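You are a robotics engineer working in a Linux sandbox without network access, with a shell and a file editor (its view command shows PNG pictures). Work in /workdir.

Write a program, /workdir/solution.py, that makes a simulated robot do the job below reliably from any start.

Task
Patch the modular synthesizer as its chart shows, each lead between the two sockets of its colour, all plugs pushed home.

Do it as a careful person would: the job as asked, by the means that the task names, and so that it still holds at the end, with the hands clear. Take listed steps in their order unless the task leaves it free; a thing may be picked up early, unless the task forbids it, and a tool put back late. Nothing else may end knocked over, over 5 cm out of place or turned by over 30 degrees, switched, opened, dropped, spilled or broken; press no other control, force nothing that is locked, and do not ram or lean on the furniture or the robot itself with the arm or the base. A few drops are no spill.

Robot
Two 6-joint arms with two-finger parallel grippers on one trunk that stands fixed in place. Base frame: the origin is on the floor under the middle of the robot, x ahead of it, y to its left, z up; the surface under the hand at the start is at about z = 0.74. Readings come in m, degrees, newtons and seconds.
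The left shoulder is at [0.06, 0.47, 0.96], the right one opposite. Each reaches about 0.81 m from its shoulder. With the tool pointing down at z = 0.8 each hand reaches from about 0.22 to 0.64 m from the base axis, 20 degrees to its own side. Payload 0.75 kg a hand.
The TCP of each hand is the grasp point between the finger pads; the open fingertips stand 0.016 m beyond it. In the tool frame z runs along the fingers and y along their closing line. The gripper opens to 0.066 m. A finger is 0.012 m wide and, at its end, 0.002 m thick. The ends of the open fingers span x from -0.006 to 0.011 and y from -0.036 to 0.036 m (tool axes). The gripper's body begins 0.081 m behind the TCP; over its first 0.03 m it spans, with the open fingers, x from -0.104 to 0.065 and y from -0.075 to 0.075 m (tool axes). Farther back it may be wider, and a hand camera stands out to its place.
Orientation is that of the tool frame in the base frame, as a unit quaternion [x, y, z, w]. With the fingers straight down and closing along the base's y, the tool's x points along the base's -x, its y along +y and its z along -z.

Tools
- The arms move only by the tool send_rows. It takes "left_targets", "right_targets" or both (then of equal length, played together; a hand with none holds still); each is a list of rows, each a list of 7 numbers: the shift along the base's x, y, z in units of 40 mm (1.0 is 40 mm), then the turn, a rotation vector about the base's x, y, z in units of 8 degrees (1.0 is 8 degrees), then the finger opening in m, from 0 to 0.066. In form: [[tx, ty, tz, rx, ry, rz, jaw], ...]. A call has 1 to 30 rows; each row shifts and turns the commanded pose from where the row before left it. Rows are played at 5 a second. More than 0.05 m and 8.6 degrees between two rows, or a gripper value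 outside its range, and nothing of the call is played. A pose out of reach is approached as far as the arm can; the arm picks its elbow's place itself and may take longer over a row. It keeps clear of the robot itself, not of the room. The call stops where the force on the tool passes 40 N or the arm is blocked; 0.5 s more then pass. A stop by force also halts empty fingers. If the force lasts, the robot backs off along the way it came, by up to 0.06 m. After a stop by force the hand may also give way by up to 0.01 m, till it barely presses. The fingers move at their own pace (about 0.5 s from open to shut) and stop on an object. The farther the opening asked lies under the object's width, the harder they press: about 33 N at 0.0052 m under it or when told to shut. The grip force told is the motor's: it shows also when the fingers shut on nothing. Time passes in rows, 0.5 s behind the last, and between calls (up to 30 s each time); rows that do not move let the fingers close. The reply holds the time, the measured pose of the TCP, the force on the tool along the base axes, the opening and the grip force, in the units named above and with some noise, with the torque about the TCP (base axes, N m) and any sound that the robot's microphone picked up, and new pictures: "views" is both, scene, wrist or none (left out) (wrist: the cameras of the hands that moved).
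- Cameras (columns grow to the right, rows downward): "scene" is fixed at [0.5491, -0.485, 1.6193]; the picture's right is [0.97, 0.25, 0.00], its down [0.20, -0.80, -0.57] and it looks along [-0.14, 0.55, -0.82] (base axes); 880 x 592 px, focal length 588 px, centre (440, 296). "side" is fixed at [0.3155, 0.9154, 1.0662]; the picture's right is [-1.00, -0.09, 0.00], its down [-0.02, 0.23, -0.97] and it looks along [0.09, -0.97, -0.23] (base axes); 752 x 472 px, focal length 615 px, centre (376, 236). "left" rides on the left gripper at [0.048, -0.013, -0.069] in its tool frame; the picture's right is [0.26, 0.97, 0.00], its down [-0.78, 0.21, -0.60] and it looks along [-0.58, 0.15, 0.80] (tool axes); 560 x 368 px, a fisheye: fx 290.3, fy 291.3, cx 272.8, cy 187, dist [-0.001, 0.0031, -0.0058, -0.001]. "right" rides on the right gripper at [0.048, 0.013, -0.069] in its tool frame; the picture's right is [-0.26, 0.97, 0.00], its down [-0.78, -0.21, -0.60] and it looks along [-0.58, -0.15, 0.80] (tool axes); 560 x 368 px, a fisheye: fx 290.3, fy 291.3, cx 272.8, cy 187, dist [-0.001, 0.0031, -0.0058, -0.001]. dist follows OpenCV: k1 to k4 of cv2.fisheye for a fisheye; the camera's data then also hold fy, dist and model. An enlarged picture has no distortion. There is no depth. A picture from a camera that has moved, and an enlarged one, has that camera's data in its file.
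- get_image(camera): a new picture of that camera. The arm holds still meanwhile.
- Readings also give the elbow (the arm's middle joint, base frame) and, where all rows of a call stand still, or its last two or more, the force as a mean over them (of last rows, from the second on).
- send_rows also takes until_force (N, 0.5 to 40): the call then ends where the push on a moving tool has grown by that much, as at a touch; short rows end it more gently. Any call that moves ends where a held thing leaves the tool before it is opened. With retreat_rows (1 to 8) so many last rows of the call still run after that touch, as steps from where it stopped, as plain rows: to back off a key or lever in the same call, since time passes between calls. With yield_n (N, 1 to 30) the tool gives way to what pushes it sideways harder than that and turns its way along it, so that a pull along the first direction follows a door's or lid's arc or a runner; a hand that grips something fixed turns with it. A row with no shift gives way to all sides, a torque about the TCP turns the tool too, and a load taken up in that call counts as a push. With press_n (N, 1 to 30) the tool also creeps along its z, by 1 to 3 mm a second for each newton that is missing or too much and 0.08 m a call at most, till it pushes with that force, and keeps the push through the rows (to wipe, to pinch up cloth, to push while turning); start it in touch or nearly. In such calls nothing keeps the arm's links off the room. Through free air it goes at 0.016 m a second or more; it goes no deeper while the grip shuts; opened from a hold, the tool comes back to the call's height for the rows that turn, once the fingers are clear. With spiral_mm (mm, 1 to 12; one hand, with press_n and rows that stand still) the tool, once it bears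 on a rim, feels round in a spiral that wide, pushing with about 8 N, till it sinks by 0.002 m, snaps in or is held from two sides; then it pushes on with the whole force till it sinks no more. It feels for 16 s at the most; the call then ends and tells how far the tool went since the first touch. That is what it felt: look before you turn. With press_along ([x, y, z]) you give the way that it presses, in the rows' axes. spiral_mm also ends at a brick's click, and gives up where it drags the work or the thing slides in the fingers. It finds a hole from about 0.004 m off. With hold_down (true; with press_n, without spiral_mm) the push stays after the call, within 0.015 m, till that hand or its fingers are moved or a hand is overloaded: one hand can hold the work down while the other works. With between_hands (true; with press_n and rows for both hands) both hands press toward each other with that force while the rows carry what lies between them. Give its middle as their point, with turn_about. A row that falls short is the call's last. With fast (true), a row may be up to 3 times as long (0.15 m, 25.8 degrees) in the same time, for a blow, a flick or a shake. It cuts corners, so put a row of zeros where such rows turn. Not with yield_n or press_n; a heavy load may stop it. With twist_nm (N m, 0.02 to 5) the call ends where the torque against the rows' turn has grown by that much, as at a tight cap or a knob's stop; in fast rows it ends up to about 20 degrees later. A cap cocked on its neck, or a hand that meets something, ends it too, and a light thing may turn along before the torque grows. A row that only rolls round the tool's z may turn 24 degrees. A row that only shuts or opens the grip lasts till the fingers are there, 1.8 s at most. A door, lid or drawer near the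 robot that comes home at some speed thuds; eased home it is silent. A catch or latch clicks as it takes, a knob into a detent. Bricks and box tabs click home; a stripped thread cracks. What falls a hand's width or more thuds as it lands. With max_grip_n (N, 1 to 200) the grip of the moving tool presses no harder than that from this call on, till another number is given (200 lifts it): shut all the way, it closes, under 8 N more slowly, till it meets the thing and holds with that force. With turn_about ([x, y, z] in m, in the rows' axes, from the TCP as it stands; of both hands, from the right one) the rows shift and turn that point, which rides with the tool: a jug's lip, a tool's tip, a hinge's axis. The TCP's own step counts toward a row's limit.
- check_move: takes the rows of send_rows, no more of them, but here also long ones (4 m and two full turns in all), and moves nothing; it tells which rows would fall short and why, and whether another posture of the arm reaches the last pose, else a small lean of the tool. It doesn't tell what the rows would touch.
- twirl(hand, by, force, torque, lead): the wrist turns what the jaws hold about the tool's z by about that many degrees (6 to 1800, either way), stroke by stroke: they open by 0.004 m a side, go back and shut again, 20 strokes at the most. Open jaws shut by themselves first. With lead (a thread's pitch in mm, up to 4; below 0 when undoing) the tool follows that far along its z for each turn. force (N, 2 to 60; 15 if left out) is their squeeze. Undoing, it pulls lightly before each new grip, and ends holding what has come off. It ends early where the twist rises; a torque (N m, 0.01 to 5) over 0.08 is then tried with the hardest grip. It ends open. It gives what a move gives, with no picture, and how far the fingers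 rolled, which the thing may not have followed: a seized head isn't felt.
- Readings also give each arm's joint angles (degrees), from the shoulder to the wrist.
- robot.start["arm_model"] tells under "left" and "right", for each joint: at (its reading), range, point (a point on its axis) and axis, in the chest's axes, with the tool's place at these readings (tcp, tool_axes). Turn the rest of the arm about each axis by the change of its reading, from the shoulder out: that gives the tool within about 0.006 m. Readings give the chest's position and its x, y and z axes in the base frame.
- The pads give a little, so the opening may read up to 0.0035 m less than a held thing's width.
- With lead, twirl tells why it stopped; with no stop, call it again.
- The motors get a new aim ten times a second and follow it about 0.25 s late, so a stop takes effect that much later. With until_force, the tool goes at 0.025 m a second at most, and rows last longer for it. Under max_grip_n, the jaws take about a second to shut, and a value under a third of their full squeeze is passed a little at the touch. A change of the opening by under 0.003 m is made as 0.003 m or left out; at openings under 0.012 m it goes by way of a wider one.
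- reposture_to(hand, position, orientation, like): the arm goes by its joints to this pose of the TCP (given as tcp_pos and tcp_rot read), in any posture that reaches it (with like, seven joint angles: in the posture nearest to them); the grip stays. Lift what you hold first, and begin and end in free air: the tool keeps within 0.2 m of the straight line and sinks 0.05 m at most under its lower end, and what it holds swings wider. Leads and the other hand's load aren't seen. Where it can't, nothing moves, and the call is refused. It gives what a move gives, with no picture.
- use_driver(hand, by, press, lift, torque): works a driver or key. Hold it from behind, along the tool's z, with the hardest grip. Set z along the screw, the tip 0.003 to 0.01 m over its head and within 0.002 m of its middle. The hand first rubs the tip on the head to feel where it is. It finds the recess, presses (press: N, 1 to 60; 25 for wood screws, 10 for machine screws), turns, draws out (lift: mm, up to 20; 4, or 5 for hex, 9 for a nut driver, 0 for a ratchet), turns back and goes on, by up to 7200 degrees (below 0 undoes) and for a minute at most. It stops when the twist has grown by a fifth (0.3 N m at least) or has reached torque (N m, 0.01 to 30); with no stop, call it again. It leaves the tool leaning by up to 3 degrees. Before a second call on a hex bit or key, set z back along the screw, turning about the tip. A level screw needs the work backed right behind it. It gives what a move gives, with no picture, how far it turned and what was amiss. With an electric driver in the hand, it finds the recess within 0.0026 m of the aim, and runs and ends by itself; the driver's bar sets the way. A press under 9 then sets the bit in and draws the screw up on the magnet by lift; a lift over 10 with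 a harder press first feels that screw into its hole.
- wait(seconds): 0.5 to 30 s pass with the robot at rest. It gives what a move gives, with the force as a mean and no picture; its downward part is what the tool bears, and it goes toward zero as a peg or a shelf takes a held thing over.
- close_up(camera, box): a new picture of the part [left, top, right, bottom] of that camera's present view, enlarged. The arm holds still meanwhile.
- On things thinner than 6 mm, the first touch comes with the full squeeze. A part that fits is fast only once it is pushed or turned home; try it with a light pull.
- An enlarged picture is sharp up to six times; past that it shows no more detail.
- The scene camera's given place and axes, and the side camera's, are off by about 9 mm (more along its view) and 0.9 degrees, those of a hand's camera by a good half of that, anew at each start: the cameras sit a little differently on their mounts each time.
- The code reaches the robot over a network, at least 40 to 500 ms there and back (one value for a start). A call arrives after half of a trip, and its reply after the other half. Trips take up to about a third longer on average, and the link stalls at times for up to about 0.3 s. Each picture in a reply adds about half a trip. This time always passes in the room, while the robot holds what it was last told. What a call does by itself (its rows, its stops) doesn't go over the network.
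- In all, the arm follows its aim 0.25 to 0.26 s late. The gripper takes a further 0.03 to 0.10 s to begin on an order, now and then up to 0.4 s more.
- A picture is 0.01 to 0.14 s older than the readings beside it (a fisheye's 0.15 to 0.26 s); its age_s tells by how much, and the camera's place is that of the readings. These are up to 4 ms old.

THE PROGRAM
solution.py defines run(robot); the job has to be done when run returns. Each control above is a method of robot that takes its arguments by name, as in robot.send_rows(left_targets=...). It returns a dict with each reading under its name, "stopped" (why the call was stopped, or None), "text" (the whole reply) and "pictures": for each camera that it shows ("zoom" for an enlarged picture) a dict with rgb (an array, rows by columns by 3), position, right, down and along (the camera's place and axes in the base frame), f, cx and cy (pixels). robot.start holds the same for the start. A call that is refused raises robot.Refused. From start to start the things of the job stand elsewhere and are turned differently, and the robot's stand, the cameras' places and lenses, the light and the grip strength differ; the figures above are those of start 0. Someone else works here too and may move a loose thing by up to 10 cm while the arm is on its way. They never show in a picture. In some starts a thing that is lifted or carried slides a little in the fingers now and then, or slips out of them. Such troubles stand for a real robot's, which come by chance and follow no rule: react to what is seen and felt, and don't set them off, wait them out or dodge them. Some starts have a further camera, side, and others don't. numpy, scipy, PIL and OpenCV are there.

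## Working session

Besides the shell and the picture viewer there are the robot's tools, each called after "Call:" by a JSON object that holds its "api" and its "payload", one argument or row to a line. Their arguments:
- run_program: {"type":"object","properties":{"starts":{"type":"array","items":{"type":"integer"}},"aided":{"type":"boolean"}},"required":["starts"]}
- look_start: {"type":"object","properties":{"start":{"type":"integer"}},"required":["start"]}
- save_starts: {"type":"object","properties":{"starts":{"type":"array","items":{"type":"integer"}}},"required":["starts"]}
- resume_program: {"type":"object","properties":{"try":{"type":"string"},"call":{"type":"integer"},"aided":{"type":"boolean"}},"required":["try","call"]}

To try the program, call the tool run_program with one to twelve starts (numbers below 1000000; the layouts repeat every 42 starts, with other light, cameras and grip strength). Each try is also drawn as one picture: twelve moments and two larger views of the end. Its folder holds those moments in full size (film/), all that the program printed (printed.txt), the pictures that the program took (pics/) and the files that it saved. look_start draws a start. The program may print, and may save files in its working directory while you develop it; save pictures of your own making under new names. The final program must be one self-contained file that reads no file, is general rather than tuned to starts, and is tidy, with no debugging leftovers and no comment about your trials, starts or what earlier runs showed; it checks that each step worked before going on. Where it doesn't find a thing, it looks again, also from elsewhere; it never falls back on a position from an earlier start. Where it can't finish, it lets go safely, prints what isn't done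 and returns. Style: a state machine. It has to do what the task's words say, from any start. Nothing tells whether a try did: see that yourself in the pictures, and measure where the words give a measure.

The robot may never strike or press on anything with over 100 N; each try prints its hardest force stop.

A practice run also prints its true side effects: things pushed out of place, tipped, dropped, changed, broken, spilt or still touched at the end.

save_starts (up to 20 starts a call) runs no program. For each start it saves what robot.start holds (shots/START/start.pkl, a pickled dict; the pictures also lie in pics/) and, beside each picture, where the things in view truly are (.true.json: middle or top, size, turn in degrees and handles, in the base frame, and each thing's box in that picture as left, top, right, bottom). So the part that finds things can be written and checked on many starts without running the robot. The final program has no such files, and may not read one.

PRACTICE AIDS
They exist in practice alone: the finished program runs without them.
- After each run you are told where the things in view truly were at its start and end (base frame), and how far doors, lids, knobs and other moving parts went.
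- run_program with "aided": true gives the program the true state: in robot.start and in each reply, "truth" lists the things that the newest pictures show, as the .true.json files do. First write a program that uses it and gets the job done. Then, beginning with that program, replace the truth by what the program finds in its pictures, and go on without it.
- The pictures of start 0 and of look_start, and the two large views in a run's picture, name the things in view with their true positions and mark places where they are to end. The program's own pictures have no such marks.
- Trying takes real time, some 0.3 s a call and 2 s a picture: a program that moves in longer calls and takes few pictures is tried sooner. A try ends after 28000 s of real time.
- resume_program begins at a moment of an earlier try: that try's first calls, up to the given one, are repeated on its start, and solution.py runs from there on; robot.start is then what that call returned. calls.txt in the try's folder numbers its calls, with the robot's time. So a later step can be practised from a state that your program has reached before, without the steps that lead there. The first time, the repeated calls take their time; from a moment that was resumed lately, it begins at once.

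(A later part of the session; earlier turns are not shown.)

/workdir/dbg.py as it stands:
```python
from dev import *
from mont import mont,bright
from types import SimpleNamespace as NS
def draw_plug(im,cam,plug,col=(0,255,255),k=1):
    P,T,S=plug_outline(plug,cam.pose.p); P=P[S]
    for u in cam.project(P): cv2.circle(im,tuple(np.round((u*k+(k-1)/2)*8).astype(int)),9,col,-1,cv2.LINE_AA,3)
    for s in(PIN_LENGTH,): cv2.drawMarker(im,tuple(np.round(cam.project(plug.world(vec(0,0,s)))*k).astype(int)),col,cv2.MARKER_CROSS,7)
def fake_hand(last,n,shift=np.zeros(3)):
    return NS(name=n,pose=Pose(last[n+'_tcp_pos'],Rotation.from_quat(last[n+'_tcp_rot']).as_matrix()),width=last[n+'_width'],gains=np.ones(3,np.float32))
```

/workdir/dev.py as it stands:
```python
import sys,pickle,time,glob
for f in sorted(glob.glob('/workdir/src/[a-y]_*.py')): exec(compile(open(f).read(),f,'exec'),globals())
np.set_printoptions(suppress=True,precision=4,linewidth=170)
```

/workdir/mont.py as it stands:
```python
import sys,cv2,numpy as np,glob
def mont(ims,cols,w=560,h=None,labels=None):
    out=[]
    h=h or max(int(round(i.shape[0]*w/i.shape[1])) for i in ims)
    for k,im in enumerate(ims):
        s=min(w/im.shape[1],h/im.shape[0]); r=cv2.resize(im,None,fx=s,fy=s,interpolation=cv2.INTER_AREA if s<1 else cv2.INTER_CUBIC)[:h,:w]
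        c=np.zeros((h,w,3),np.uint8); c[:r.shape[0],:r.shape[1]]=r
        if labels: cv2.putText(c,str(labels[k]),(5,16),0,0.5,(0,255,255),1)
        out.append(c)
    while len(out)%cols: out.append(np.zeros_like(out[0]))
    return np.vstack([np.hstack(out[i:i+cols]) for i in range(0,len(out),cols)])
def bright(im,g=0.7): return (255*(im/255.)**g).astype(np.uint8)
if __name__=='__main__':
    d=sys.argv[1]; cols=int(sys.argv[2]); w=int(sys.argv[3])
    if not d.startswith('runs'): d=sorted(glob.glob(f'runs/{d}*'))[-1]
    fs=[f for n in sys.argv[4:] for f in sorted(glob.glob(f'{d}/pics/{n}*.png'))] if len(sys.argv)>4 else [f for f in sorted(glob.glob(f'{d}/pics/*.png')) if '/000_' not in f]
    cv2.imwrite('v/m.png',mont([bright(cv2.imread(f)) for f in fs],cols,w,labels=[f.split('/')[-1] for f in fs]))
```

```bash
cd /workdir && cat src/i_plans.py
```

```text
HOVER = 0.085
SAFE_X = 0.31  # a lead hangs no nearer than this, so that it would fall on the table
GRIP_SPOT = {"pin": 0.018, "barrel": -0.02}  # along the plug
PICK_OPENING = {"pin": 0.018, "barrel": 0.025}
LEANS = vec(24, 27, 30, 34, 38, 42)
CANT = 18


def grip_on(part, lean):
    """A plug held by its pin or its barrel, in the tool frame; `lean` is the angle of its axis from the tool's z toward x."""
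    depth = 0.007 + (part == "barrel") * 0.003 * np.cos(np.radians(lean))
    return Pose(vec(FINGER_X, 0, FINGER_TIP) - np.multiply.outer(depth, UP), rot_y(np.radians(lean))).ahead(-GRIP_SPOT[part])


def off_the_ground(goal, plug, part):
    """A tool's goal at a lying plug, drawn back so that the fingertips stay above what the plug lies on."""
    corners = [(FINGER_X + x, y * (PICK_OPENING[part] / 2 + 0.001), FINGER_TIP) for x in (-0.006, 0.006) for y in (-1, 1)]
    ground = min(plug.ahead(-BARREL_LENGTH / 2).p[2] - BARREL_RADIUS, plug.ahead(PIN_LENGTH).p[2] - TIP_RADIUS)
    return goal.ahead(-over(ground + 0.0005 - goal.spread(np.array(corners))[..., 2].min(-1)) / np.maximum(-goal.z[..., 2], 0.3))


def swivelled(held, degrees):
    """A held plug after it has turned between the fingers."""
    return nudged(Pose(np.zeros(3), np.eye(3)), vec(0, 0, 0, 0, math.radians(degrees), 0), vec(FINGER_X, 0, FINGER_TIP - 0.008)) @ held


def following(goal, expected, seen):
    """A tool's goal at an expected plug, moved along to where the plug is seen."""
    spin = turn_onto(expected.z, seen.z)
    return Pose(seen.p + spin @ (goal.p - expected.p), spin @ goal.R)


def catching(hand, plug, lean):
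    """A tool's pose at a hanging plug's barrel, canted so that the cord passes between a finger and the gripper's body."""
    spot = GRIP_SPOT["barrel"]
    canted = Pose(plug.ahead(spot).p, plug.R @ rot_x(math.radians(CANT * SIDE[hand.name]))).ahead(-spot)
    return canted @ grip_on("barrel", lean).inverse()


def before(goal, plug, back):
    """A catching tool's pose drawn back and up from the hanging plug, which takes it away from the cord."""
    return goal.shifted(back * (plug.R[..., 0] + 0.6 * UP))


def near_any(points, spots, reach):
    """How many of the spots lie near each point, counting less with distance."""
    return sum(ramp(length(points - spot), reach, 0) for spot in spots)


def lean_of(held):
    return np.degrees(np.arctan2(held.z[..., 0], held.z[..., 2]))


def effort(hand, q):
    """Dislike of a posture for its distance from the present one and from a relaxed wrist."""
    return length(q - hand.q) + 0.7 * length(q[..., 3:] - (0, 1.1, 0))


def wrenching(plug, way):
    """Dislike of a cord that leads off this way from a held plug, for how it would turn the plug in the fingers."""
    return 2 * np.abs((way * plug.R[..., 0]).sum(-1)) + 3 * over((way * plug.z).sum(-1) + 0.3)


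def tool_axes(heading, tilt, roll):
    return tool(heading, tilt) @ rot_z(np.radians(roll))


def bearing(hand, point):
    return heading_of(point - hand.arm.shoulder)


def within_reach(hand, pose):
    """The pose, drawn in toward the shoulder as far as the arm needs."""
    poses = pose.shifted(np.linspace(0, 0.25, 26)[:, None] * unit((hand.arm.shoulder - pose.p) * (1, 1, 0)))
    return pose.shifted(poses.p[hand.arm.strain(hand.arm.posture(poses), 8).argmin()] - pose.p)


def plan_view(hand, target, distance, turned=0, tilt=0, roll=0):
    """A reachable pose, tilted further if need be, from which the hand's camera sees the target beyond its fingertips."""
    for tilt in range(tilt, 60, 5):
        axes = tool_axes(bearing(hand, target) + turned, tilt, roll)
        pose = Pose(target - axes @ (distance * unit(vec(-0.2, 0, 1)) + hand.mount.p), axes)
        if hand.arm.strain(hand.arm.posture(pose), 10) == 0:
            return pose
    return None


def plan_pick(room, sight, hand, plug, part):
    """The tool's pose for taking a lying plug by its pin or barrel, with the plan's faults and dislike."""
    heading, tilt, spot = heading_of(plug.z), degrees_between(-UP, plug.z), GRIP_SPOT[part]
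    sweep = plane_points(Pose((FINGER_X, 0, FINGER_TIP - 0.004), np.eye(3)), 0.006, 0.016, 0.003).reshape(-1, 3)

    def goals(rows):
        way, lean, cant, skew = np.where(rows[..., 0] < 0, -1, 1), rows[..., 1], rows[..., 2], rows[..., 3]
        frame = Pose(plug.ahead(spot).p, tool_axes(heading + skew, tilt, cant + 90 * (1 + way))).ahead(-spot)
        return frame @ grip_on(part, way * (90 - lean)).inverse()

    def cost(rows):
        deep = goals(rows)
        goal, faults = off_the_ground(deep, plug, part), 0
        for back in (0.055, 0):
            q = hand.arm.posture(goal.ahead(-back))
            spheres = body(hand, q, PICK_OPENING[part])
            faults = faults + 2 * hand.arm.strain(q, 12) + room.faults(without_fingers(spheres), 0.012)
        shallowness = 1000 * length(goal.p - deep.p)
        faults = faults + lack(room.gap(spheres), -0.003) + 4 * over(shallowness - 4)
        awkwardness = (((rows[:, 1:] - (5, 0, 0)) / (20, 15, 8)) ** 2).sum(1)
        return faults, 0.3 * effort(hand, q) + 0.5 * shallowness + awkwardness + 30 * sight.clutter(goal.spread(sweep)).mean(-1)

    best, faults, dislike = minimise(cost, (-1, -35, -35, -22), (1, 45, 35, 22), count=300)
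    return goals(best), faults, dislike


def plan_pass(planner, giver, taker, lean, tried):
    """Poses of both tools at which the taker can grip the free part of the giver's plug, and the plan's faults.

    The taker grips a barrel at the given lean, with the cord leaving on the side away from its camera.
    Its wrist keeps away from the places that were tried in vain.
    """
    room, anchor = planner.room, planner.anchor

    def goals(rows):
        frames = [Pose(rows[..., :3], tool_axes(rows[..., 3], rows[..., 4], rows[..., k])) for k in (5, 6)]
        grip = grip_on("barrel", lean) if giver.hold == "pin" else grip_on("pin", np.sign(rows[..., 7]) * 70 + 40 * rows[..., 7])
        return frames[0] @ giver.held.inverse(), frames[1] @ grip.inverse(), frames[1]

    def cost(rows):
        give, take, plug = goals(rows)
        q = {giver: giver.arm.posture(give), taker: taker.arm.posture(take)}
        giving, taking = body(giver, q[giver]), body(taker, q[taker], 0.028)
        faults = sum(hand.arm.strain(q[hand]) + hand.arm.strain(hand.arm.posture(pose.ahead(-0.055)), 8)
                     for hand, pose in ((giver, give), (taker, take)))
        faults += room.faults(giving, 0.02) + room.faults(taking, 0.02)
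        faults += lack(gap_between(without_fingers(giving), taking), 0.02) + lack(gap_between(giving, without_fingers(taking)), 0.02)
        view = beads((take @ taker.mount).p, plug.ahead(-BARREL_LENGTH / 2).p, 6, 0.004)
        faults += lack(gap_between(view, giving if giver.hold == "pin" else without_fingers(giving)), 0.006)
        dislike = effort(giver, q[giver]) + 0.5 * effort(taker, q[taker]) + 0.25 * lack(gap_between(giving, taking), 0.006)
        dislike += 4 * near_any(take.ahead(-Arm.HAND).p, tried, 0.15)
        if anchor:
            slack, way = cord_slack(plug, anchor), unit(cord_end(anchor) - cord_end(plug))
            faults += lack(slack, 0.025)
            dislike += 0.03 * lack(-slack, -0.07) + wrenching(give @ giver.held, way)
            cord = beads(cord_end(plug), np.broadcast_to(cord_end(anchor), plug.p.shape), 8, 0.002)
        else:
            spot, way = hanging_spot(plug), -UP
            cord = beads(cord_end(plug), spot - PIN_LENGTH * UP, 8, 0.01)
            faults += 0.5 * room.faults(cord, 0.03) + lack(spot[:, 0], SAFE_X) + drooping(plug)
        dislike += 0.1 * sum(lack(gap_between(cord, without_fingers(spheres)), 0.005) for spheres in (giving, taking))
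        if giver.hold == "pin":
            faults += 40 * over(0.3 + (way * plug.R[..., 0]).sum(-1)) + 0.3 * wrapping(plug, cord_end(anchor))
        else:
            dislike += 2 * np.abs((give.R[..., 1] * unit(view[0][:, 0] - view[0][:, -1])).sum(-1)) + ((np.abs(rows[:, 7]) - 0.6) / 0.5) ** 2
        return faults, dislike

    low, high = (anchor.p - (0.22, 0.22, -0.08), anchor.p + (0.1, 0.22, 0.28)) if anchor else ((0.22, -0.3, 1.05), (0.5, 0.3, 1.3))
    best, faults, _ = minimise(cost, (*low, -200, 0, -200, -200, -1), (*high, 200, 140, 200, 200, 1), count=1000, rounds=8)
    return *goals(best)[:2], faults


def plan_catch(planner, holder, catcher, lean, onward, tried):
    """The holder's pose, the plug that hangs from it (turned as it is to be caught), and the plan's faults.

    The catcher's posture is to be near the one that it goes on to, its wrist away from the places tried in vain.
    """
    room = planner.room

    def goals(rows):
        plug = Pose(rows[..., :3], tool_axes(rows[..., 3], rows[..., 4], rows[..., 5]))
        return plug @ holder.held.inverse(), Pose(hanging_spot(plug), tool(rows[..., 6]))

    def cost(rows):
        hold, hanging = goals(rows)
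        q = holder.arm.posture(hold)
        holding, cord = body(holder, q), beads(cord_end(hold @ holder.held), hanging.ahead(PIN_LENGTH).p, 10, 0.005)
        faults = holder.arm.strain(q, 12) + room.faults(holding, 0.03) + room.faults(cord, 0.035)
        faults += lack(hanging.p[:, 0], SAFE_X - 0.01) + lack(gap_between(cord, without_fingers(holding)), 0.01)
        for back, beyond in ((0.1, 0), (0, 0.02), (0, 0)):
            catch = before(catching(catcher, hanging, lean), hanging, back).shifted(beyond * unit(hanging.p - catcher.arm.shoulder))
            q_catch = catcher.arm.posture(catch)
            spheres = body(catcher, q_catch, OPEN)
            faults += catcher.arm.strain(q_catch) + room.faults(spheres, 0.03) + lack(gap_between(holding, spheres), 0.04)
        dislike = effort(holder, q) + length(q_catch - onward) + 3 * (hanging.p[:, 2] - PANEL_Z)
        return faults, dislike + 4 * near_any(catch.ahead(-Arm.HAND).p, tried, 0.15)

    ahead = bearing(catcher, room.panel.p)
    best, faults, _ = minimise(cost, (0.22, -0.35, 1.05, -200, 80, -200, ahead - 120), (0.58, 0.35, 1.35, 200, 140, 200, ahead + 120),
                               count=1000, rounds=8)
    return *goals(best), faults


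def over_socket(panel, socket, heading, height):
    """A plug upright over a socket, the front of its barrel at that height."""
    return Pose(panel.world(SOCKETS[socket]) + height * UP, tool(heading, 0))


class Seating:
    """How well a hand can put a plug into a socket, for arrays of grips and of the tool's headings."""

    def __init__(self, room, hand, socket, held=None, heading=None):
        self.panel, self.spot, self.crowdings = room.panel, room.panel.world(SOCKETS[socket]), {}
        held = held or grip_on("barrel", LEANS[:, None])
        self.heading = bearing(hand, self.spot) + np.arange(-120, 121, 8) if heading is None else heading
        self.postures = [hand.arm.posture(over_socket(room.panel, socket, self.heading, height) @ held.inverse())
                         for height in (HOVER, 0)]
        self.spheres = body(hand, self.postures[1], 0.014)
        self.faults = sum(hand.arm.strain(q, 12) for q in self.postures) + lack(room.gap(without_fingers(self.spheres)), 0.008)
        self.awkwardness = ((lean_of(held) - 24) / 7) ** 2 + 0.5 * length(self.postures[1][..., 3:] - (0, 1.1, 0))

    def crowding(self, pair):
        """How much a cord over that pair of sockets is in the way; it may catch on the camera above all."""
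        if pair not in self.crowdings:
            lens = self.spheres[0][..., CAMERA_SPHERE, :]
            gaps, view = (fence_gaps(self.panel, spheres, [pair], ARCH_HALF, ARCH_HEIGHT)
                          for spheres in (self.spheres, beads(lens, self.spot, 5, 0.0)))
            self.crowdings[pair] = (0.5 * lack(gaps[..., CAMERA_SPHERE], 0.012) + 0.07 * lack(gaps[..., CAMERA_SPHERE], 0.04)
                                    + 0.1 * lack(gaps.min(-1), 0.012) + 0.15 * lack(view.min(-1), 0.005))
        return self.crowdings[pair]

    def dislike(self, arches, far_end=None):
        """Dislike among these cords, with the lead's own cord going to a far end that should not lie behind the hand."""
        dislike = self.awkwardness + sum(self.crowding(pair) for pair in arches)
        if far_end is None:
            return dislike
        way = far_end - self.spot
        return dislike + 10 * over(0.3 - np.cos(np.radians(self.heading) - np.arctan2(way[..., 1], way[..., 0])))

    def cost(self, arches, far_end=None):
        return 2 * self.faults + self.dislike(arches, far_end)


def plan_order(room, hands, pairs):
    """All ways to go on with these pairs of sockets, as (cost of all that is left, pair, hand, sockets in order)."""
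    seatings = {(hand, socket): Seating(room, hand, socket) for hand in hands for pair in pairs for socket in pair}

    @functools.lru_cache(None)
    def ways(left):
        arches, found = room.arches() + [pair for pair in pairs if pair not in left], []
        for pair, hand in itertools.product(left, hands):
            later = min((way[0] for way in ways(left - {pair})), default=0)
            for first, second in (pair, pair[::-1]):
                if second not in room.seated:
                    cost = seatings[hand, second].cost(arches, room.panel.world(SOCKETS[first])).min()
                    cost += 0 if first in room.seated else seatings[hand, first].cost(arches).min()
                    found.append((later + cost, pair, hand, (first, second)))
        return found

    return ways(frozenset(pairs))


def plan_insertion(planner, hand, helper, socket, shunned):
    """The heading for the inserting tool and, where the helper holds the lead's other plug, its place meanwhile."""
    room, spot = planner.room, planner.room.panel.world(SOCKETS[socket])

    def waiting(rows):
        return Pose(spot + rows[..., 1:4], tool_axes(rows[..., 4], rows[..., 5], rows[..., 6]))

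    def cost(rows):
        seating = Seating(room, hand, socket, hand.held, rows[:, 0])
        faults, dislike = seating.faults, sum(4 * ramp(np.abs(rows[:, 0] - heading), 25, 0) for heading in shunned)
        if not helper.hold:
            return faults, dislike + seating.dislike(room.arches(), planner.anchor.p)
        wait = waiting(rows)
        q_wait, plug = helper.arm.posture(wait), wait @ helper.held
        faults = faults + helper.arm.strain(q_wait) + 0.3 * lack(plug.p[:, 0], SAFE_X - 0.04)
        for q in seating.postures:
            faults = faults + planner.faults({hand: q, helper: q_wait}, [helper], margin=0.03, plugs_clear=[helper])
        dislike = dislike + 0.7 * effort(helper, q_wait) + 0.05 * lack(cord_end(plug)[:, 2], PANEL_Z + 0.12)
        dislike = dislike + wrenching(plug, unit(spot + 0.1 * UP - cord_end(plug)))
        return faults, dislike + seating.dislike(room.arches(), cord_end(plug))

    ahead, aside = bearing(hand, spot), bearing(helper, spot)
    best, faults, _ = minimise(cost, (ahead - 120, -0.27, -0.27, 0.06, aside - 90, -10, -120),
                               (ahead + 120, 0.2, 0.27, 0.28, aside + 90, 110, 120), count=800, rounds=8)
    return best[0], waiting(best), faults
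```

```bash
cd /workdir && cat src/j_work.py
```

```text
class Lead:
    """A lead of the chart, and how the work on it stands."""

    def __init__(self, colour, pair):
        self.colour, self.pair = colour, tuple(sorted(pair))
        self.sockets = self.pair  # in the order in which they are to be filled
        self.ways = {}  # for each hand as the inserter: the cost and the order of the sockets
        self.inserter = None
        self.last_seen = None
        self.decoys = []  # places where a plug seemed to lie but could not be taken
        self.heading, self.shunned = None, []  # the inserting tool's heading, and those tried at this socket
        self.tried = []  # places at which the plug did not get from one hand to the other
        self.standing = None  # the panel's pose as the inserter sees it, while a plug stands in its socket
        self.setbacks, self.streak = 0, 0  # in all, and since it was last picked up or a plug went home


class Worker:
    """Moving, looking and gripping, as the states of the job use them."""

    def __init__(self, robot):
        self.rig = Rig(robot)
        self.hands = self.rig.hands
        self.room = Room()
        self.planner = Planner(self.hands, self.room)
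        self.lead = None

    def other(self, hand):
        return self.hands[self.hands[0] is hand]

    def travel(self, goals, speed=1.0):
        """Bring one or both tools to their poses by a clear route."""
        routes, faults = self.planner.routes({hand: hand.arm.posture(pose) for hand, pose in goals.items()})
        note("travel", faults) if faults > 3 else None
        if faults > 20:
            raise Setback("there is no clear route")
        self.rig.follow(routes, speed)
        for hand, goal in goals.items():
            if hand.pose.gap(goal)[0] > 0.025:
                raise Setback(f"the {hand.name} hand did not arrive")

    def park(self, *hands):
        goals = {hand: Pose((0.33, 0.33 * SIDE[hand.name], 1.02), tool(0, 5)) for hand in hands}
        if any(hand.pose.gap(goal)[0] > 0.03 for hand, goal in goals.items()):
            self.travel(goals)

    def sight(self, hand, point, radius, floor=0.0):
        other = self.other(hand)
        return Sight(self.rig.look(hand, point, radius), hand, self.lead.colour, other if other.hold else None, floor)

    def see(self, hand, guess, reach, depth, swing=20):
        """The likeliest plug near a guess and its merit, from a new picture."""
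        return self.sight(hand, guess.ahead(-BARREL_LENGTH / 2).p, reach + 0.035).find(guess, reach, depth, swing)

    def see_held(self, hand, holder):
        """The plug in the other hand, however it has turned there."""
        sight, found = self.sight(hand, holder.plug.ahead(-0.005).p, 0.07), []
        for swing in (0, 35, -35, 70, -70, 100, -100):
            plug, merit = sight.find(holder.pose @ swivelled(holder.held, swing), 0.022, 0.025, 25)
            found.append((merit - 0.1 * (swing != 0), plug))
            if merit > SEEN:
                break
        merit, plug = max(found, key=lambda entry: entry[0])
        if merit < GLIMPSED:
            raise Setback(f"the plug in the {holder.name} hand cannot be seen")
        return plug

    def inspect(self, hand, sight=None):
        """Measure how the held plug sits in the fingers. With no picture given, it may have turned far."""
        sigma, swings = ((0.001, 0.0005, 0.002, 1, 4), [0]) if sight else ((0.002, 0.0007, 0.003, 2, 6), [0, 18, -18, 36, -36])
        sight, found = sight or self.sight(hand, hand.plug.ahead(-0.01).p, 0.045), []
        for swing in swings:
            plug, merit = sight.settle(hand.pose @ swivelled(hand.held, swing), vec(*sigma))
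            if merit > GLIMPSED or not swing:
                found.append((merit - 0.08 * (swing != 0), hand.pose.inverse() @ plug))
            if merit > SEEN:
                break
        merit, held = max(found, key=lambda entry: entry[0])
        hand.held = hand.held.toward(plug_pose(held.p, held.z, (0, 1, 0)), ramp(merit, 0, 0.2))
        note("held", hand.name, hand.held.p * 1e3, lean_of(hand.held), f"{merit:.2f}", hand.width * 1e3)

    def watch(self, hand, plug):
        """Wait till a hanging plug has stopped swinging, and tell where it hangs."""
        seen = []
        for _ in range(14):
            found, merit = self.see(hand, plug, 0.025, 0.025)
            if merit < GLIMPSED:
                raise Setback("the hanging plug is out of sight")
            seen = seen[-2:] + [found]
            places = np.array([found.ahead(GRIP_SPOT["barrel"]).p for found in seen])
            plug = plug_pose(places.mean(0), sum(found.z for found in seen)).ahead(-GRIP_SPOT["barrel"])
            note("watch", (places[-1] - places.mean(0)) @ hand.eye.R * 1e3, f"{merit:.2f}")
            if len(seen) == 3 and length(places - places.mean(0)).max() < 0.002:
                break
            self.rig.wait(CHANCE.uniform(3, 5))
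        return plug

    def take(self, hand, plug, part, aim, stops=()):
        """Close in on a plug, look by look, and grip that part of it; aim(plug) is the tool's pose for the grip."""
        seen, spot = plug, GRIP_SPOT[part]
        for back in (*stops, 0, 0, 0):
            self.rig.go(hand, aim(plug).ahead(-back))
            found, merit = self.see(hand, seen, 0.01 + back / 4, 0.012 + back / 5)
            if merit < SEEN and back > 0.03:
                raise Setback(f"the {self.lead.colour} plug is not where it was expected")
            if merit > GLIMPSED:
                seen = found
                plug = seen if back else plug.shifted(seen.ahead(spot).p - plug.ahead(spot).p)
            miss = np.abs(aim(plug).local(hand.pose.p))
            note("take", back * 1e3, aim(plug).local(hand.pose.p) * 1e3, f"{merit:.2f}")
            if back == 0 and np.all(miss < (0.002, 0.003, 0.0018)):
                break
        else:
            self.rig.go(hand, hand.pose)
            if np.any(miss > (0.005, 0.006, 0.004)):
                raise Setback(f"the {hand.name} hand does not get at the {part}")
        held = hand.pose.inverse() @ seen.ahead(spot)
        self.rig.grip(hand, 0, rows=2)
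        low, high = (0.0038, 0.0075) if part == "pin" else (0.0105, 0.0145)
        note("width", hand.width * 1e3)
        if not low < hand.width < high:
            raise Setback(f"the {hand.name} hand missed the {part}")
        hand.hold, hand.held = part, plug_pose(held.p * (1, 0, 1), held.z * (1, 0, 1), (0, 1, 0)).ahead(-spot)

    def let_go(self, hand, back=0.055):
        hand.hold = None
        self.rig.grip(hand, 0.026)
        self.rig.go(hand, within_reach(hand, hand.pose.ahead(-back)))

    def pass_plug(self, giver, taker, lean=None):
        """Let the taker grip the free part of the plug that the giver holds, and the giver let go."""
        part = "barrel" if giver.hold == "pin" else "pin"
        self.inspect(giver)
        for _ in range(3):
            give, take, faults = plan_pass(self.planner, giver, taker, lean, self.lead.tried)
            self.lead.tried.append(take.ahead(-Arm.HAND).p)
            note("pass", faults, (give @ giver.held).p * 1e3, (give @ giver.held).z)
            if faults > 30:
                raise Setback("there is no room to pass the plug")
            taker.jaw = 0.028
            self.travel({giver: give, taker: take.ahead(-0.055)}, 0.8)
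            plug = self.see_held(taker, giver)
            turned = (lean_of(giver.pose.inverse() @ plug) - lean_of(giver.held) + 180) % 360 - 180
            note("seen off by", (plug.p - giver.plug.p) * 1e3, turned)
            if abs(turned) < 15:
                self.take(taker, plug, part, functools.partial(following, take, give @ giver.held), (0.02,))
                self.lead.tried = []
                self.let_go(giver)
                self.inspect(taker)
                return
            giver.held = swivelled(giver.held, turned)
        raise Setback("the plug keeps turning in the fingers")

    def sight_socket(self, hand, panel, socket):
        """Look at the held plug and the rings around it; returns the panel's pose and the tip's place from the socket."""
        sight = self.sight(hand, hand.plug.p, 0.06, panel.world(SOCKETS[socket])[2] - 0.001)
        self.inspect(hand, sight)
        sight.floor = 0.0
        free = [other for other in SOCKETS if other not in self.room.seated]
        traced, rings = trace_rings(sight, panel, free, [hand.plug], hand.plug.ahead(PIN_LENGTH).p)
        panel = traced if rings > 0.3 else panel
        tip = hand.plug.ahead(PIN_LENGTH).p - panel.world(SOCKETS[socket])
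        note("tip", tip * 1e3, "rings", rings, "panel", (panel.world(SOCKETS[socket]) - self.room.panel.world(SOCKETS[socket])) * 1e3)
        return panel, tip, rings

    def climb(self, hand, height):
        """Lift a hand from among the cords, step by step; where one catches on it, go back down, turn and try again."""
        start = hand.pose
        for twist in (0, 25, -25, 50, -50):
            low = Pose(start.p, rot_z(math.radians(twist)) @ start.R)
            steps = [within_reach(hand, low.shifted(rise * UP)) for rise in np.linspace(0, height, 4)]
            if twist:
                self.rig.go(hand, start, steps[0])
            for step in steps[1:]:
                self.rig.go(hand, step)
                note("climb", twist, (step.p - hand.pose.p) * 1e3)
                if hand.pose.gap(step)[0] > 0.01:
                    break
            else:
                return
        raise Setback(f"the {hand.name} hand is caught in a cord")
```

```bash
cd /workdir && cat src/k_job.py; cat devlog.py
```

```text
LEAD_PATIENCE, JOB_PATIENCE = 16, 45  # setbacks after which a lead, or the whole job, is given up


class Job(Worker):
    """The state machine: each state is a method that does one step and returns the next state.

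    One hand, the helper, holds a lead up by the pin of one plug. The other, the inserter, catches the hanging
    plug by its barrel and pushes it home, then takes the second plug from the helper and pushes that home.
    """

    def __init__(self, robot):
        super().__init__(robot)
        self.refusal = robot.Refused
        self.surveyed = False
        self.leads = []
        self.proud = []  # sockets whose plugs would not go home
        self.setbacks = 0

    def run(self, state=None):
        state = state or self.calibrate
        while state:
            try:
                state = self.step(state)
            except (Setback, self.refusal) as setback:
                print(f"{state.__name__}: {setback}")
                state = self.recover

    def step(self, state):
        return state()

    def open_sockets(self, lead=None):
        return [socket for socket in (lead or self.lead).sockets if socket not in self.room.seated]

    def calibrate(self):
        """Find where each hand's camera truly sits, from its view of its own fingertips."""
        self.park(*self.hands)
        for hand in self.hands:
            views = []
            for opening in (OPEN, 0.03):
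                self.rig.grip(hand, opening)
                self.rig.wait(0.5)
                views.append((self.rig.picture(hand, (110, 40, 450, 340)), hand.pose, hand.width))
            hand.lens_shift, merit = camera_offset(views)
            hand.gains = white_balance(views[0][0].rgb)
            note("lens", hand.lens_shift * 1e3, f"{merit:.2f}", hand.gains)
            self.rig.grip(hand, OPEN)
        return self.survey

    def survey(self):
        """Look at the panel from several sides: that gives its place and the errors of the joints' readings."""
        target, views = vec(0.43, -0.04, PANEL_Z), []
        panel, count = find_rings(self.rig.overview(target, 0.3))
        note("overview", count, panel.p * 1e3)
        target[:2] = panel.p[:2] if count >= 12 else target[:2]
        for hand in self.hands[::-1]:
            wanted = len(views) + 4
            for turned, tilt, roll in ((0, 15, 0), (-45, 20, 20), (45, 20, -20), (0, 40, 0), (-25, 30, -15), (25, 30, 15), (0, 25, 0)):
                pose = plan_view(hand, target, 0.26, turned, tilt, roll)
                if pose and len(views) < wanted:
                    self.travel({hand: pose})
                    panel, count = find_rings(self.rig.picture(hand, (40, 0, 520, 280)))
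                    note("view", hand.name, turned, tilt, count)
                    if count >= 9 and not views:
                        target = panel.p
                    if count >= 14:
                        views.append((hand, hand.q - hand.offsets, hand.pose.inverse() @ panel))
                        self.room.panel = solve_offsets(views, self.hands)
                        target = self.room.panel.p
            self.park(hand)
            if len(views) < wanted - 2:
                raise Setback(f"the {hand.name} camera does not find the sockets")
        note("survey", self.room.panel.p * 1e3, heading_of(self.room.panel.R[:, 0]), *[np.degrees(h.offsets) for h in self.hands])
        self.surveyed = True
        return self.decide

    def read_chart(self):
        """Read which sockets each colour joins; a reading counts if it finds every colour on just two."""
        target = self.room.panel.p + (0.28, 0.04, 0.04)
        for (distance, part, tilt), hand in itertools.product(((0.38, 0.5, 40), (0.34, 0.2, 45), (0.42, 0.8, 50)), self.hands):
            pose = plan_view(hand, target, distance, -part * bearing(hand, target), tilt)
            if not pose:
                continue
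            self.travel({hand: pose})
            camera = self.rig.picture(hand, (60, 0, 500, 300))
            self.park(hand)
            chart, merit = find_chart(camera, hand.gains, self.room.panel)
            marked = read_dots(camera, chart)
            note("chart", f"{merit:.2f}", chart.p * 1e3, marked)
            if merit > 0.3:
                self.room.chart, target = chart, chart.p
                if "unclear" not in marked and all(len(pair) == 2 for pair in marked.values()):
                    self.leads = [Lead(colour, pair) for colour, pair in marked.items()]
                    return self.decide
        raise Setback("the chart cannot be read")

    def choose_lead(self):
        """Choose the next lead so that the patched cords will be least in the way of those that follow."""
        leads = {lead.pair: lead for lead in self.leads if self.open_sockets(lead) and lead.setbacks < LEAD_PATIENCE}
        if not leads:
            return self.finish
        ways = plan_order(self.room, self.hands, list(leads))
        ways.sort(key=lambda way: way[0] + 2 * leads[way[1]].setbacks + 20 * len(self.open_sockets(leads[way[1]])))
        lead = self.lead = leads[ways[0][1]]
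        lead.ways = {hand: (cost, sockets) for cost, pair, hand, sockets in ways[::-1] if pair == lead.pair}
        seated = [socket for socket in lead.pair if socket in self.room.seated]
        self.planner.anchor = over_socket(self.room.panel, seated[0], 0, 0) if seated else None
        return self.pick

    def decide(self):
        """Choose the next step from what is known and what the hands hold."""
        lead, anchor, holding = self.lead, self.planner.anchor, any(hand.hold for hand in self.hands)
        if self.setbacks >= JOB_PATIENCE:
            return self.lay_down if holding else self.finish
        if lead and lead.standing:
            return self.push_home if lead.inserter.hold else self.regrip
        if not holding:
            return self.survey if not self.surveyed else self.choose_lead if self.leads else self.read_chart
        if lead.setbacks >= LEAD_PATIENCE or not self.surveyed or (lead.streak >= 4 and not anchor):
            return self.lay_down
        helper = self.other(lead.inserter)
        if lead.inserter.hold and (helper.hold or anchor) and self.grip_serves():
            return self.insert
        return self.hand_back if not helper.hold else self.hand_over if anchor else self.catch

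    def best_seating(self, held=None):
        """The least cost of filling the next socket with this grip or any, and the lean and the posture that go with it."""
        anchor = self.planner.anchor
        seating = Seating(self.room, self.lead.inserter, self.open_sockets()[0], held)
        costs = seating.cost(self.room.arches(), anchor and anchor.p)
        best = np.unravel_index(costs.argmin(), costs.shape)
        return costs[best], lean_of(held) if held else LEANS[best[0]], seating.postures[0][best]

    def grip_serves(self):
        hand = self.lead.inserter
        fingertips = hand.held.local(vec(FINGER_X, 0, FINGER_TIP))
        return (hand.hold == "barrel" and 12 < lean_of(hand.held) < 50 and -0.024 < fingertips[2] < -0.0045
                and self.best_seating(hand.held)[0] < self.best_seating()[0] + 10)

    def loose_plugs(self, sight):
        """The plugs that lie on the table or the panel and have not proved decoys, with their merits."""
        found = [entry for floor in (TABLE_Z, PANEL_Z)[:1 + (self.lead.setbacks > 0)] for entry in sight.lying(floor + BARREL_RADIUS)]
        return [(plug, merit) for plug, merit in found if not self.room.hides(plug.p, sight.eye)
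                and self.room.gap(beads(plug.p, plug.ahead(-PLUG_BACK).p, 3, 0.0)) < 0.025]

    def find_lead(self):
        """Look for the lead's loose plugs: where they were last seen, then all round the box and on it."""
        lead, spots = self.lead, [(x, side * 0.25) for x in (-0.11, 0.02, 0.15) for side in (1, -1)]
        spots += [(-0.16, 0), (0, 0), (0.18, 0)] + [(x, side * 0.4) for x in (-0.08, 0.08) for side in (1, -1)]
        places = [self.room.panel.world(vec(x, y, TABLE_Z - PANEL_Z)) for x, y in spots]
        places = [(place, True) for place in ([] if lead.last_seen is None else [lead.last_seen]) + places]
        while places:
            place, roughly = places.pop(0)
            hand = min(self.hands, key=lambda hand: norm(place - hand.arm.shoulder))
            pose = plan_view(hand, place, 0.29, *CHANCE.uniform(-12, 12, 1) * min(lead.setbacks, 3))
            if not pose:
                continue
            hand.jaw = OPEN
            self.park(self.other(hand))
            self.travel({hand: pose})
            camera = self.rig.picture(hand, (40, 0, 520, 300))
            for other in self.leads:
                if other.last_seen is None and other is not lead:
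                    other.last_seen = next((plug.p for plug, _ in self.loose_plugs(Sight(camera, hand, other.colour))), None)
            sight = Sight(camera, hand, lead.colour)
            found = [(plug, merit) for plug, merit in self.loose_plugs(sight) if near_any(plug.p, lead.decoys, 0.03) < 1.5][:2]
            note("lying", *[np.r_[plug.p * 1e3, heading_of(plug.z), merit * 100] for plug, merit in found])
            if found and roughly and norm(found[0][0].p - place) > 0.1:
                places.insert(0, (found[0][0].p, False))
            elif found:
                return sight, found
        lead.decoys = []
        raise Setback(f"the {lead.colour} lead is nowhere to be seen")

    def pick(self):
        """Lift the lead by one plug: the helper takes a pin, or else the inserter a barrel."""
        lead, plans, (sight, found) = self.lead, [], self.find_lead()
        for (plug, merit), hand, part in itertools.product(found, self.hands, ("pin", "barrel")):
            goal, faults, dislike = plan_pick(self.room, sight, hand, plug, part)
            inserter = hand if part == "barrel" else self.other(hand)
            dislike += 2 * faults + 5 * over(0.8 - merit) + 3 * (part == "barrel") + 4 * near_any(plug.p, lead.decoys, 0.03)
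            if faults < 15:
                plans.append((dislike + lead.ways[inserter][0], inserter, hand, part, plug, goal, faults))
        if not plans:
            lead.decoys += [plug.p for plug, _ in found]
            raise Setback(f"the {lead.colour} lead lies out of reach")
        _, lead.inserter, hand, part, plug, goal, faults = min(plans, key=lambda plan: plan[0])
        lead.sockets, lead.last_seen = lead.ways[lead.inserter][1], plug.p
        lead.decoys.append(plug.p)
        note("pick", hand.name, part, faults, "inserter", lead.inserter.name, lead.sockets)
        self.park(self.other(hand))
        hand.jaw = PICK_OPENING[part]
        self.travel({hand: goal.ahead(-0.055)})
        self.take(hand, plug, part, lambda seen: off_the_ground(following(goal, plug, seen), seen, part), (0.055, 0.02))
        lead.streak, lead.decoys, lead.tried = 0, [], []
        self.rig.go(hand, within_reach(hand, hand.pose.shifted(0.05 * UP)))
        if not self.planner.anchor:
            self.rig.go(hand, within_reach(hand, hand.pose.shifted(vec(over(SAFE_X - hand.pose.p[0]), 0, 0.27))), speed=0.7)
        self.inspect(hand)
        return self.decide

    def hand_back(self):
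        """The inserter holds the plug at an angle that does not serve: the helper takes it by the pin."""
        self.pass_plug(self.lead.inserter, self.other(self.lead.inserter))
        return self.decide

    def hand_over(self):
        """The inserter takes the second plug from the helper, at the lean that its socket asks for."""
        self.pass_plug(self.other(self.lead.inserter), self.lead.inserter, self.best_seating()[1])
        return self.decide

    def hang_lead(self):
        """Bring the hands to where the inserter faces the hanging plug; if it holds that plug, it lets it hang."""
        lead, catcher, holder = self.lead, self.lead.inserter, self.other(self.lead.inserter)
        _, lean, onward = self.best_seating()
        hold, plug, faults = plan_catch(self.planner, holder, catcher, lean, onward, lead.tried)
        note("catch", faults, hold.p * 1e3, plug.p * 1e3, heading_of(-plug.R[:, 0]), lean)
        goal = catching(catcher, plug, lean)
        lead.tried.append(goal.ahead(-Arm.HAND).p)
        catcher.jaw = catcher.jaw if catcher.hold else OPEN
        self.travel({catcher: before(goal, plug, 0.1), holder: hold}, 0.6)
        if catcher.hold:
            self.rig.go(catcher, before(goal, plug, 0.025))
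            catcher.hold = None
            self.rig.grip(catcher, OPEN)
            self.rig.go(catcher, before(goal, plug, 0.1))
        return plug, goal

    def catch(self):
        """The inserter takes the hanging plug by its barrel, at the lean that its socket asks for."""
        hand, (expected, goal) = self.lead.inserter, self.hang_lead()
        aim = functools.partial(following, goal, expected)
        self.rig.wait(4)
        plug, merit = self.see(hand, expected, 0.06, 0.05, 30)
        note("hanging off by", (plug.p - expected.p) * 1e3, plug.z, f"{merit:.2f}")
        if merit < SEEN:
            raise Setback("the hanging plug cannot be seen")
        self.rig.go(hand, before(aim(plug), expected, 0.04))
        self.take(hand, self.watch(hand, plug), "barrel", aim)
        self.rig.go(hand, before(hand.pose, expected, 0.1))
        self.inspect(hand)
        if not self.grip_serves():
            raise Setback("the plug sits askew in the fingers")
        self.lead.tried = []
        return self.decide

    def lay_down(self):
        """Put the lead down, to begin afresh with it or to leave it."""
        if all(hand.hold for hand in self.hands):
            with contextlib.suppress(Setback):
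                self.hang_lead()
        hand, *others = sorted((hand for hand in self.hands if hand.hold), key=lambda hand: hand is self.lead.inserter)
        with contextlib.suppress(Setback):
            for other in others:
                self.let_go(other)
            self.park(self.other(hand))
            if not self.planner.anchor:
                spot = vec(0.4, self.room.panel.p[1] + 0.27 * SIDE[hand.name], TABLE_Z + 0.06)
                axes = tool(bearing(hand, spot), 10)
                self.travel({hand: Pose(spot + (-0.05, 0.08 * SIDE[hand.name], 0.28), axes)}, 0.6)
                self.rig.go(hand, Pose(spot, axes), speed=0.6)
            lower = hand.pose.shifted(-np.arange(0, 0.3, 0.005)[:, None] * UP)
            plug, q = lower @ hand.held, hand.arm.posture(lower)
            gaps = np.minimum(self.room.gap(body(hand, q)), self.room.gap(beads(plug.ahead(PIN_LENGTH).p, plug.ahead(-PLUG_BACK).p, 3, 0.007)))
            self.rig.go(hand, lower[np.argmax((gaps < 0.008) | (hand.arm.strain(q, 8) > 0))])
        self.lead.last_seen = hand.plug.p
        self.let_go(hand)
        return self.decide

    def insert(self):
        """Carry the plug over its socket; the helper comes along with the other one."""
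        lead, socket, panel = self.lead, self.open_sockets()[0], self.room.panel
        hand, helper = lead.inserter, self.other(lead.inserter)
        lead.heading, waiting, faults = plan_insertion(self.planner, hand, helper, socket, lead.shunned)
        lead.shunned.append(lead.heading)
        note("insert", socket, faults, "heading", lead.heading, (waiting.p - panel.world(SOCKETS[socket])) * 1e3)
        if not helper.hold:
            self.park(helper)
        goals = {hand: over_socket(panel, socket, lead.heading, HOVER) @ hand.held.inverse()}
        self.travel(goals | ({helper: waiting} if helper.hold else {}), 0.8)
        self.inspect(hand)
        if not self.grip_serves():
            raise Setback("the plug has shifted in the fingers")
        return self.find_hole

    def find_hole(self):
        """Lower the pin onto the socket by sight; where it lands on the rim, lift it and aim again."""
        lead, socket, panel = self.lead, self.open_sockets()[0], self.room.panel
        hand, aside = lead.inserter, np.zeros(3)

        def aim(height):
            return over_socket(panel, socket, lead.heading, PIN_LENGTH + height).shifted(aside) @ hand.held.inverse()

        for attempt in range(8):
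            for height in (0.018, 0.01) if attempt == 0 else (0.01,):
                self.rig.go(hand, hand.pose.shifted(over(aim(0.004).p[2] - hand.pose.p[2]) * UP), aim(height))
                panel, tip, rings = self.sight_socket(hand, panel, socket)
            if rings < 0.3:
                self.surveyed = bool(self.room.seated) or lead.streak == 0
                raise Setback("the socket cannot be seen")
            self.rig.go(hand, aim(0.003), aim(-0.005), speed=0.3)
            for _ in range(4):
                above = tip[2]
                panel, tip, _ = self.sight_socket(hand, panel, socket)
                if norm(tip[:2]) > (0.0035 if tip[2] < -0.002 else 0.0017) or tip[2] > above - 0.001:
                    break
                if tip[2] < -0.011:
                    lead.standing, lead.streak = panel, 0
                    return self.push_home
                self.rig.go(hand, hand.pose.shifted((-0.016 - tip[2] if tip[2] < -0.003 else -0.005) * UP))
            aside = CHANCE.normal(size=3) * (0.0007, 0.0007, 0) * (attempt > 1)
        raise Setback("the pin does not find the hole")

    def push_home(self):
        """Push the plug that stands in its socket till it snaps in, let go, and see that it is home."""
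        lead, hand, socket = self.lead, self.lead.inserter, self.open_sockets()[0]
        snaps, spot = self.rig.snaps, lead.standing.world(SOCKETS[socket])
        upright = hand.pose.shifted((spot - hand.plug.ahead(-0.02).p) * (1, 1, 0))
        for force in (16, 21, 24, 27, 30, 30):
            self.rig.push_down(hand, upright.shifted((hand.pose.p - upright.p) * UP), force)
            note("push", force, (hand.plug.p - spot) * 1e3, self.rig.snaps - snaps)
            if self.rig.snaps > snaps or hand.plug.p[2] < spot[2] - 0.004:
                break
        self.rig.go(hand, hand.pose)
        self.let_go(hand, 0.03)
        plug, merit = self.standing_plug()
        note("after", (plug.p - spot) * 1e3, f"{merit:.2f}")
        if self.rig.snaps == snaps and (merit < FAINT or plug.p[2] > spot[2] + 0.002):
            if lead.streak < 4:
                raise Setback("the plug is not home")
            self.proud.append(socket)
        self.room.seated[socket], lead.standing, lead.shunned, lead.streak = lead.colour, None, [], 0
        self.planner.anchor = over_socket(self.room.panel, socket, 0, 0) if self.open_sockets() else None
        self.climb(hand, 0.06)
        return self.decide

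    def standing_plug(self):
        """The plug in the socket at hand as the inserter sees it, and its merit."""
        lead = self.lead
        guess = over_socket(lead.standing, self.open_sockets()[0], lead.heading, 0.006)
        sight = self.sight(lead.inserter, guess.p, 0.05, guess.p[2] - 0.007)
        return sight.settle(guess, vec(0.0015, 0.0015, 0.006, 2, 2))

    def regrip(self):
        """Take the plug that stands in its socket by the barrel again."""
        lead, (plug, merit) = self.lead, self.standing_plug()
        if merit < FAINT or lead.streak > 7:
            lead.standing = None
            raise Setback("the plug is no longer in its socket")
        goal = Pose(plug.p, tool(lead.heading)) @ grip_on("barrel", lean_of(lead.inserter.held)).inverse()
        self.take(lead.inserter, plug, "barrel", functools.partial(following, goal, plug))
        return self.push_home

    def recover(self):
        """Draw back from whatever went wrong, and start again from what the hands hold."""
        self.setbacks += 1
        if self.setbacks > JOB_PATIENCE + 3:
            return self.finish
        if self.lead:
            self.lead.setbacks += 1
            self.lead.streak += 1
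        for hand in self.hands:
            with contextlib.suppress(Setback, self.refusal):
                if not hand.hold and hand.jaw < OPEN:
                    self.let_go(hand, 0.03)
                if hand.pose.p[2] < PANEL_Z + HOVER and not (self.lead and self.lead.standing and hand is self.lead.inserter):
                    self.climb(hand, min(PANEL_Z + HOVER + 0.02 - hand.pose.p[2], 0.07))
        return self.decide

    def finish(self):
        """Take the hands away, and tell what is not done."""
        for hand in self.hands * 2:
            with contextlib.suppress(Setback, self.refusal):
                if hand.hold:
                    self.let_go(hand)
                self.park(hand)
        undone = [] if self.leads else ["the chart is not read"]
        undone += [f"the {lead.colour} lead is not patched" for lead in self.leads if self.open_sockets(lead)]
        undone += [f"a {self.room.seated[socket]} plug is not home" for socket in self.proud]
        print("Not done: " + "; ".join(undone) if undone else "All leads are patched.")
"dev only: logs every plug fit with an overlay"
import dev, os, copy
from dbg import *
LOG=[]; N=[0]; T0=time.time()
def snapshot(s):
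    h=s.hand; return dict(cam=copy.copy(s.camera),hand=NS(name=h.name,pose=h.pose,width=h.width,gains=h.gains,hold=h.hold))
_init=Sight.__init__
def init(s,camera,hand,colour,other=None,floor=0.0):
    _init(s,camera,hand,colour,other,floor); N[0]+=1; s.n=N[0]; s.depth=0; s.im=bright(camera.rgb[:,:,::-1]).copy(); s.colour=colour
    os.makedirs('ov',exist_ok=True); s.rec=snapshot(s)|dict(colour=colour,calls=[],n=s.n,floor=floor,other=other and NS(pose=other.pose,width=other.width)); flush(s)
def flush(s):
    cv2.imwrite(f'ov/{s.n:03d}.jpg',s.im); pickle.dump(s.rec,open(f'ov/{s.n:03d}.pkl','wb'))
Sight.__init__=init
def wrap(name):
    f=getattr(Sight,name)
    def g(s,*a,**k):
        s.depth+=1
        try: r=f(s,*a,**k)
        finally: s.depth-=1
        if s.depth==0:
            s.rec['calls'].append((name,a,k,r))
            if a and isinstance(a[0],Pose): draw_plug(s.im,s.camera,a[0],(255,120,0))
            for p,m in (r if isinstance(r,list) else [r]): draw_plug(s.im,s.camera,p,(0,255,255) if m>0.3 else (0,0,255))
            cv2.putText(s.im,f'{s.hand.name} {name} '+('' if isinstance(r,list) else f'{r[1]:.2f}'),(5,16+20*len(s.rec['calls'])),0,0.6,(0,255,255),1); flush(s)
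        return r
    setattr(Sight,name,g)
for n in('find','settle','lying'): wrap(n)
def peek(s,tag,cams=('scene','side')):
    N[0]+=1; r=s.rig.robot; ims=[]
    for c,box in(('scene',[180,40,740,560]),('side',[130,0,620,440])):
        if c in r.start['pictures'] and c in cams: ims.append(bright(r.close_up(camera=c,box=box)['pictures']['zoom']['rgb'][:,:,::-1],0.6))
    for k,im in enumerate(ims):
        im=im.copy(); cv2.putText(im,tag,(5,36),0,0.6,(0,255,255),1); os.makedirs('pk',exist_ok=True); cv2.imwrite(f'pk/{N[0]:03d}{"ab"[k]}.jpg',im)
Job.peek=peek

import atexit,glob
class Tap:
    "counts and logs the calls"
    def __init__(s,robot,n=0): s._r=robot; s.n=n; s.start=robot.start; s.Refused=robot.Refused; s.log=[]; atexit.register(s.dump)
    def dump(s): pickle.dump(s.log,open('log.pkl','wb'))
    def __getattr__(s,name):
        f=getattr(s._r,name)
        def g(**k):
            r=f(**k); s.n+=1; s.log.append((s.n,name,k,{a:b for a,b in r.items() if a!='pictures'})); return r
        return g

def checkpoint(j,tag=''):
    r=j.rig.robot; j.rig.robot=None; os.makedirs('cp',exist_ok=True)
    pickle.dump((j,N[0],'side' in r.start['pictures'],tag,CHANCE.bit_generator.state),open(f'cp/{r.n}.pkl','wb')); j.rig.robot=r
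def restore(robot,run,n):
    j,N[0],side,tag,CHANCE.bit_generator.state=pickle.load(open(sorted(glob.glob(f'/workdir/runs/{run}*/cp/{n}.pkl'))[-1],'rb'))
    j.rig.robot=Tap(robot,n); j.rig.robot.start=dict(pictures={'scene':0}|({'side':0} if side else {})); CUR[:]=[j]; return j,getattr(j,tag)
CUR=[]; OPT=dict(peek=(),stop=None)
def fmt(v):
    if isinstance(v,np.ndarray): return '['+' '.join(f'{a:.0f}' if abs(a)>=100 else f'{a:.2f}' if np.abs(v).max()<=1.3 else f'{a:.1f}' for a in v.ravel())+']'
    return f'{v:.1f}' if isinstance(v,(float,np.floating)) else str(v)
def log(line):
    with open('notes.txt','a') as f: f.write(line+'\n')
def note(*a): log(f'   {N[0]:3d} '+' '.join(map(fmt,a)))
dev.note=note
dev.keep=lambda name,obj: pickle.dump(obj,open(name+'.pkl','wb'))
def step(j,state):
    name=state.__name__; r=j.rig.robot
    if name not in('decide','choose_lead'):
        checkpoint(j,name); log(f'{r.n} {name} {j.lead.colour if j.lead else ""} t={max([l[3].get("clock",0) for l in r.log[-4:]],default=0):.0f} real={time.time()-T0:.0f}')
    if OPT['stop'] and OPT['stop'](j,name): return None
    try: nxt=state()
    except Setback as e:
        log(f'!! {r.n} {name}: {e}'); peek(j,f'{r.n} {name} !'); r.dump(); raise
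    if name in OPT['peek']: peek(j,f'{r.n} {name}')
    return nxt
Job.step=step
dev.DEV_CHART=[('purple',((2,0),(3,2))),('red',((0,0),(1,1))),('yellow',((0,1),(1,2))),('blue',((0,2),(2,2))),('white',((1,0),(3,1))),('orange',((2,1),(4,2))),('pink',((3,0),(4,1)))]
dev.JOB_PATIENCE=14
def main(robot,resume=None,**opt):
    OPT.update(opt)
    if resume: j,state=restore(robot,*resume)
    else: j,state=Job(Tap(robot)),None
    try: j.run(state)
    finally:
        j.rig.robot.dump(); print('seated',len(j.room.seated),'setbacks',j.setbacks)
```

```bash
cd /workdir && cat sb.py; echo; cat pics.py; echo; cat calls.py; echo; cat dev.py; grep -h '!!' runs/028_start*/notes.txt | sed 's/^!! [0-9]* //' | sort | uniq -c | sort -rn
```

```text
"sb.py RUN pattern [lines]: notes before each setback that matches"
import sys,glob,re
run,pat=sys.argv[1:3]; k=int(sys.argv[3]) if len(sys.argv)>3 else 99
for f in sorted(glob.glob(f'runs/{run}*/notes.txt')):
    L=open(f).read().split('\n')
    for i,l in enumerate(L):
        if l.startswith('!!') and re.search(pat,l):
            j=i
            while not re.match(r'\d+ ',L[j]): j-=1
            print('==',f.split('/')[1],L[j]); print('\n'.join(x[:130] for x in L[max(j+1,i-k):i+1]))

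import cv2,glob,sys
from mont import mont
# pics.py cols width run:ov:1-3,5 ...
fs=[]
for a in sys.argv[3:]:
    run,kind,rs=a.split(':'); r,_,s=run.partition('_'); d=sorted(glob.glob(f'runs/{r}_start{s or "*"}'))[-1]
    for x in rs.split(','):
        suffix=x[-1] if x[-1] in 'ab' else ''; x=x.rstrip('ab'); lo,_,hi=x.partition('-')
        for n in range(int(lo),int(hi or lo)+1): fs+=sorted(glob.glob(f'{d}/{kind}/{n:03d}{suffix}*.jpg'))
cv2.imwrite('v/m.png',mont([cv2.imread(f) for f in fs],int(sys.argv[1]),int(sys.argv[2]),labels=[f.split('/')[1][9:]+':'+f.split('/')[-1][:-4] for f in fs])); print(len(fs))

from dev import *
import sys
L=pickle.load(open(glob.glob(f'runs/{sys.argv[1]}/log.pkl')[0],'rb'))
for n,name,k,r in L:
    if int(sys.argv[2])<=n<=int(sys.argv[3]) and 'clock' in r and name!='close_up':
        print(n,name,r['clock'],{a[0]:len(v) for a,v in k.items() if a.endswith('targets')},(r['stopped'] or '')[:50],r['text'].split('clock')[0][:200].strip(),r.get('heard',''),[(a,b) for a,b in r.items() if not a.startswith(('left','right','chest','stopped')) and a not in('text','clock','heard')])
        for h in HANDS:
            if h+'_targets' in k or len(sys.argv)>4: print('    ',h[0],r[h+'_tcp_pos'],[round(a) for a in r[h+'_joint angles']],r[h+'_contact_force'],r[h+'_width'])

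import sys,pickle,time,glob
for f in sorted(glob.glob('/workdir/src/[a-y]_*.py')): exec(compile(open(f).read(),f,'exec'),globals())
np.set_printoptions(suppress=True,precision=4,linewidth=170)
     14 push_home: the plug is not home
     10 catch: the left hand does not get at the barrel
      4 find_hole: the pin does not find the hole
      4 catch: the right hand does not get at the barrel
      2 insert: the left hand did not arrive
      2 hand_over: stopped in row 13 (left hand): the force on the tool passed its limit at 40 N (the readings are from after the stop); the commanded pose is now the measured one
      2 find_hole: the socket cannot be seen
      1 push_home: stopped in row 4 (right hand): the force on the tool passed its limit at 40 N (the readings are from after the stop); the commanded pose is now the measured one
      1 pick: stopped in row 1 (left hand): the force on the tool passed its limit at 40 N (the readings are from after the stop); the commanded pose is now the measured one
      1 catch: the left hand missed the barrel
      1 catch: the hanging plug is out of sight
      1 catch: stopped in row 5 (left hand): the force on the tool passed its limit at 40 N (the readings are from after the stop); the commanded pose is now the measured one
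```

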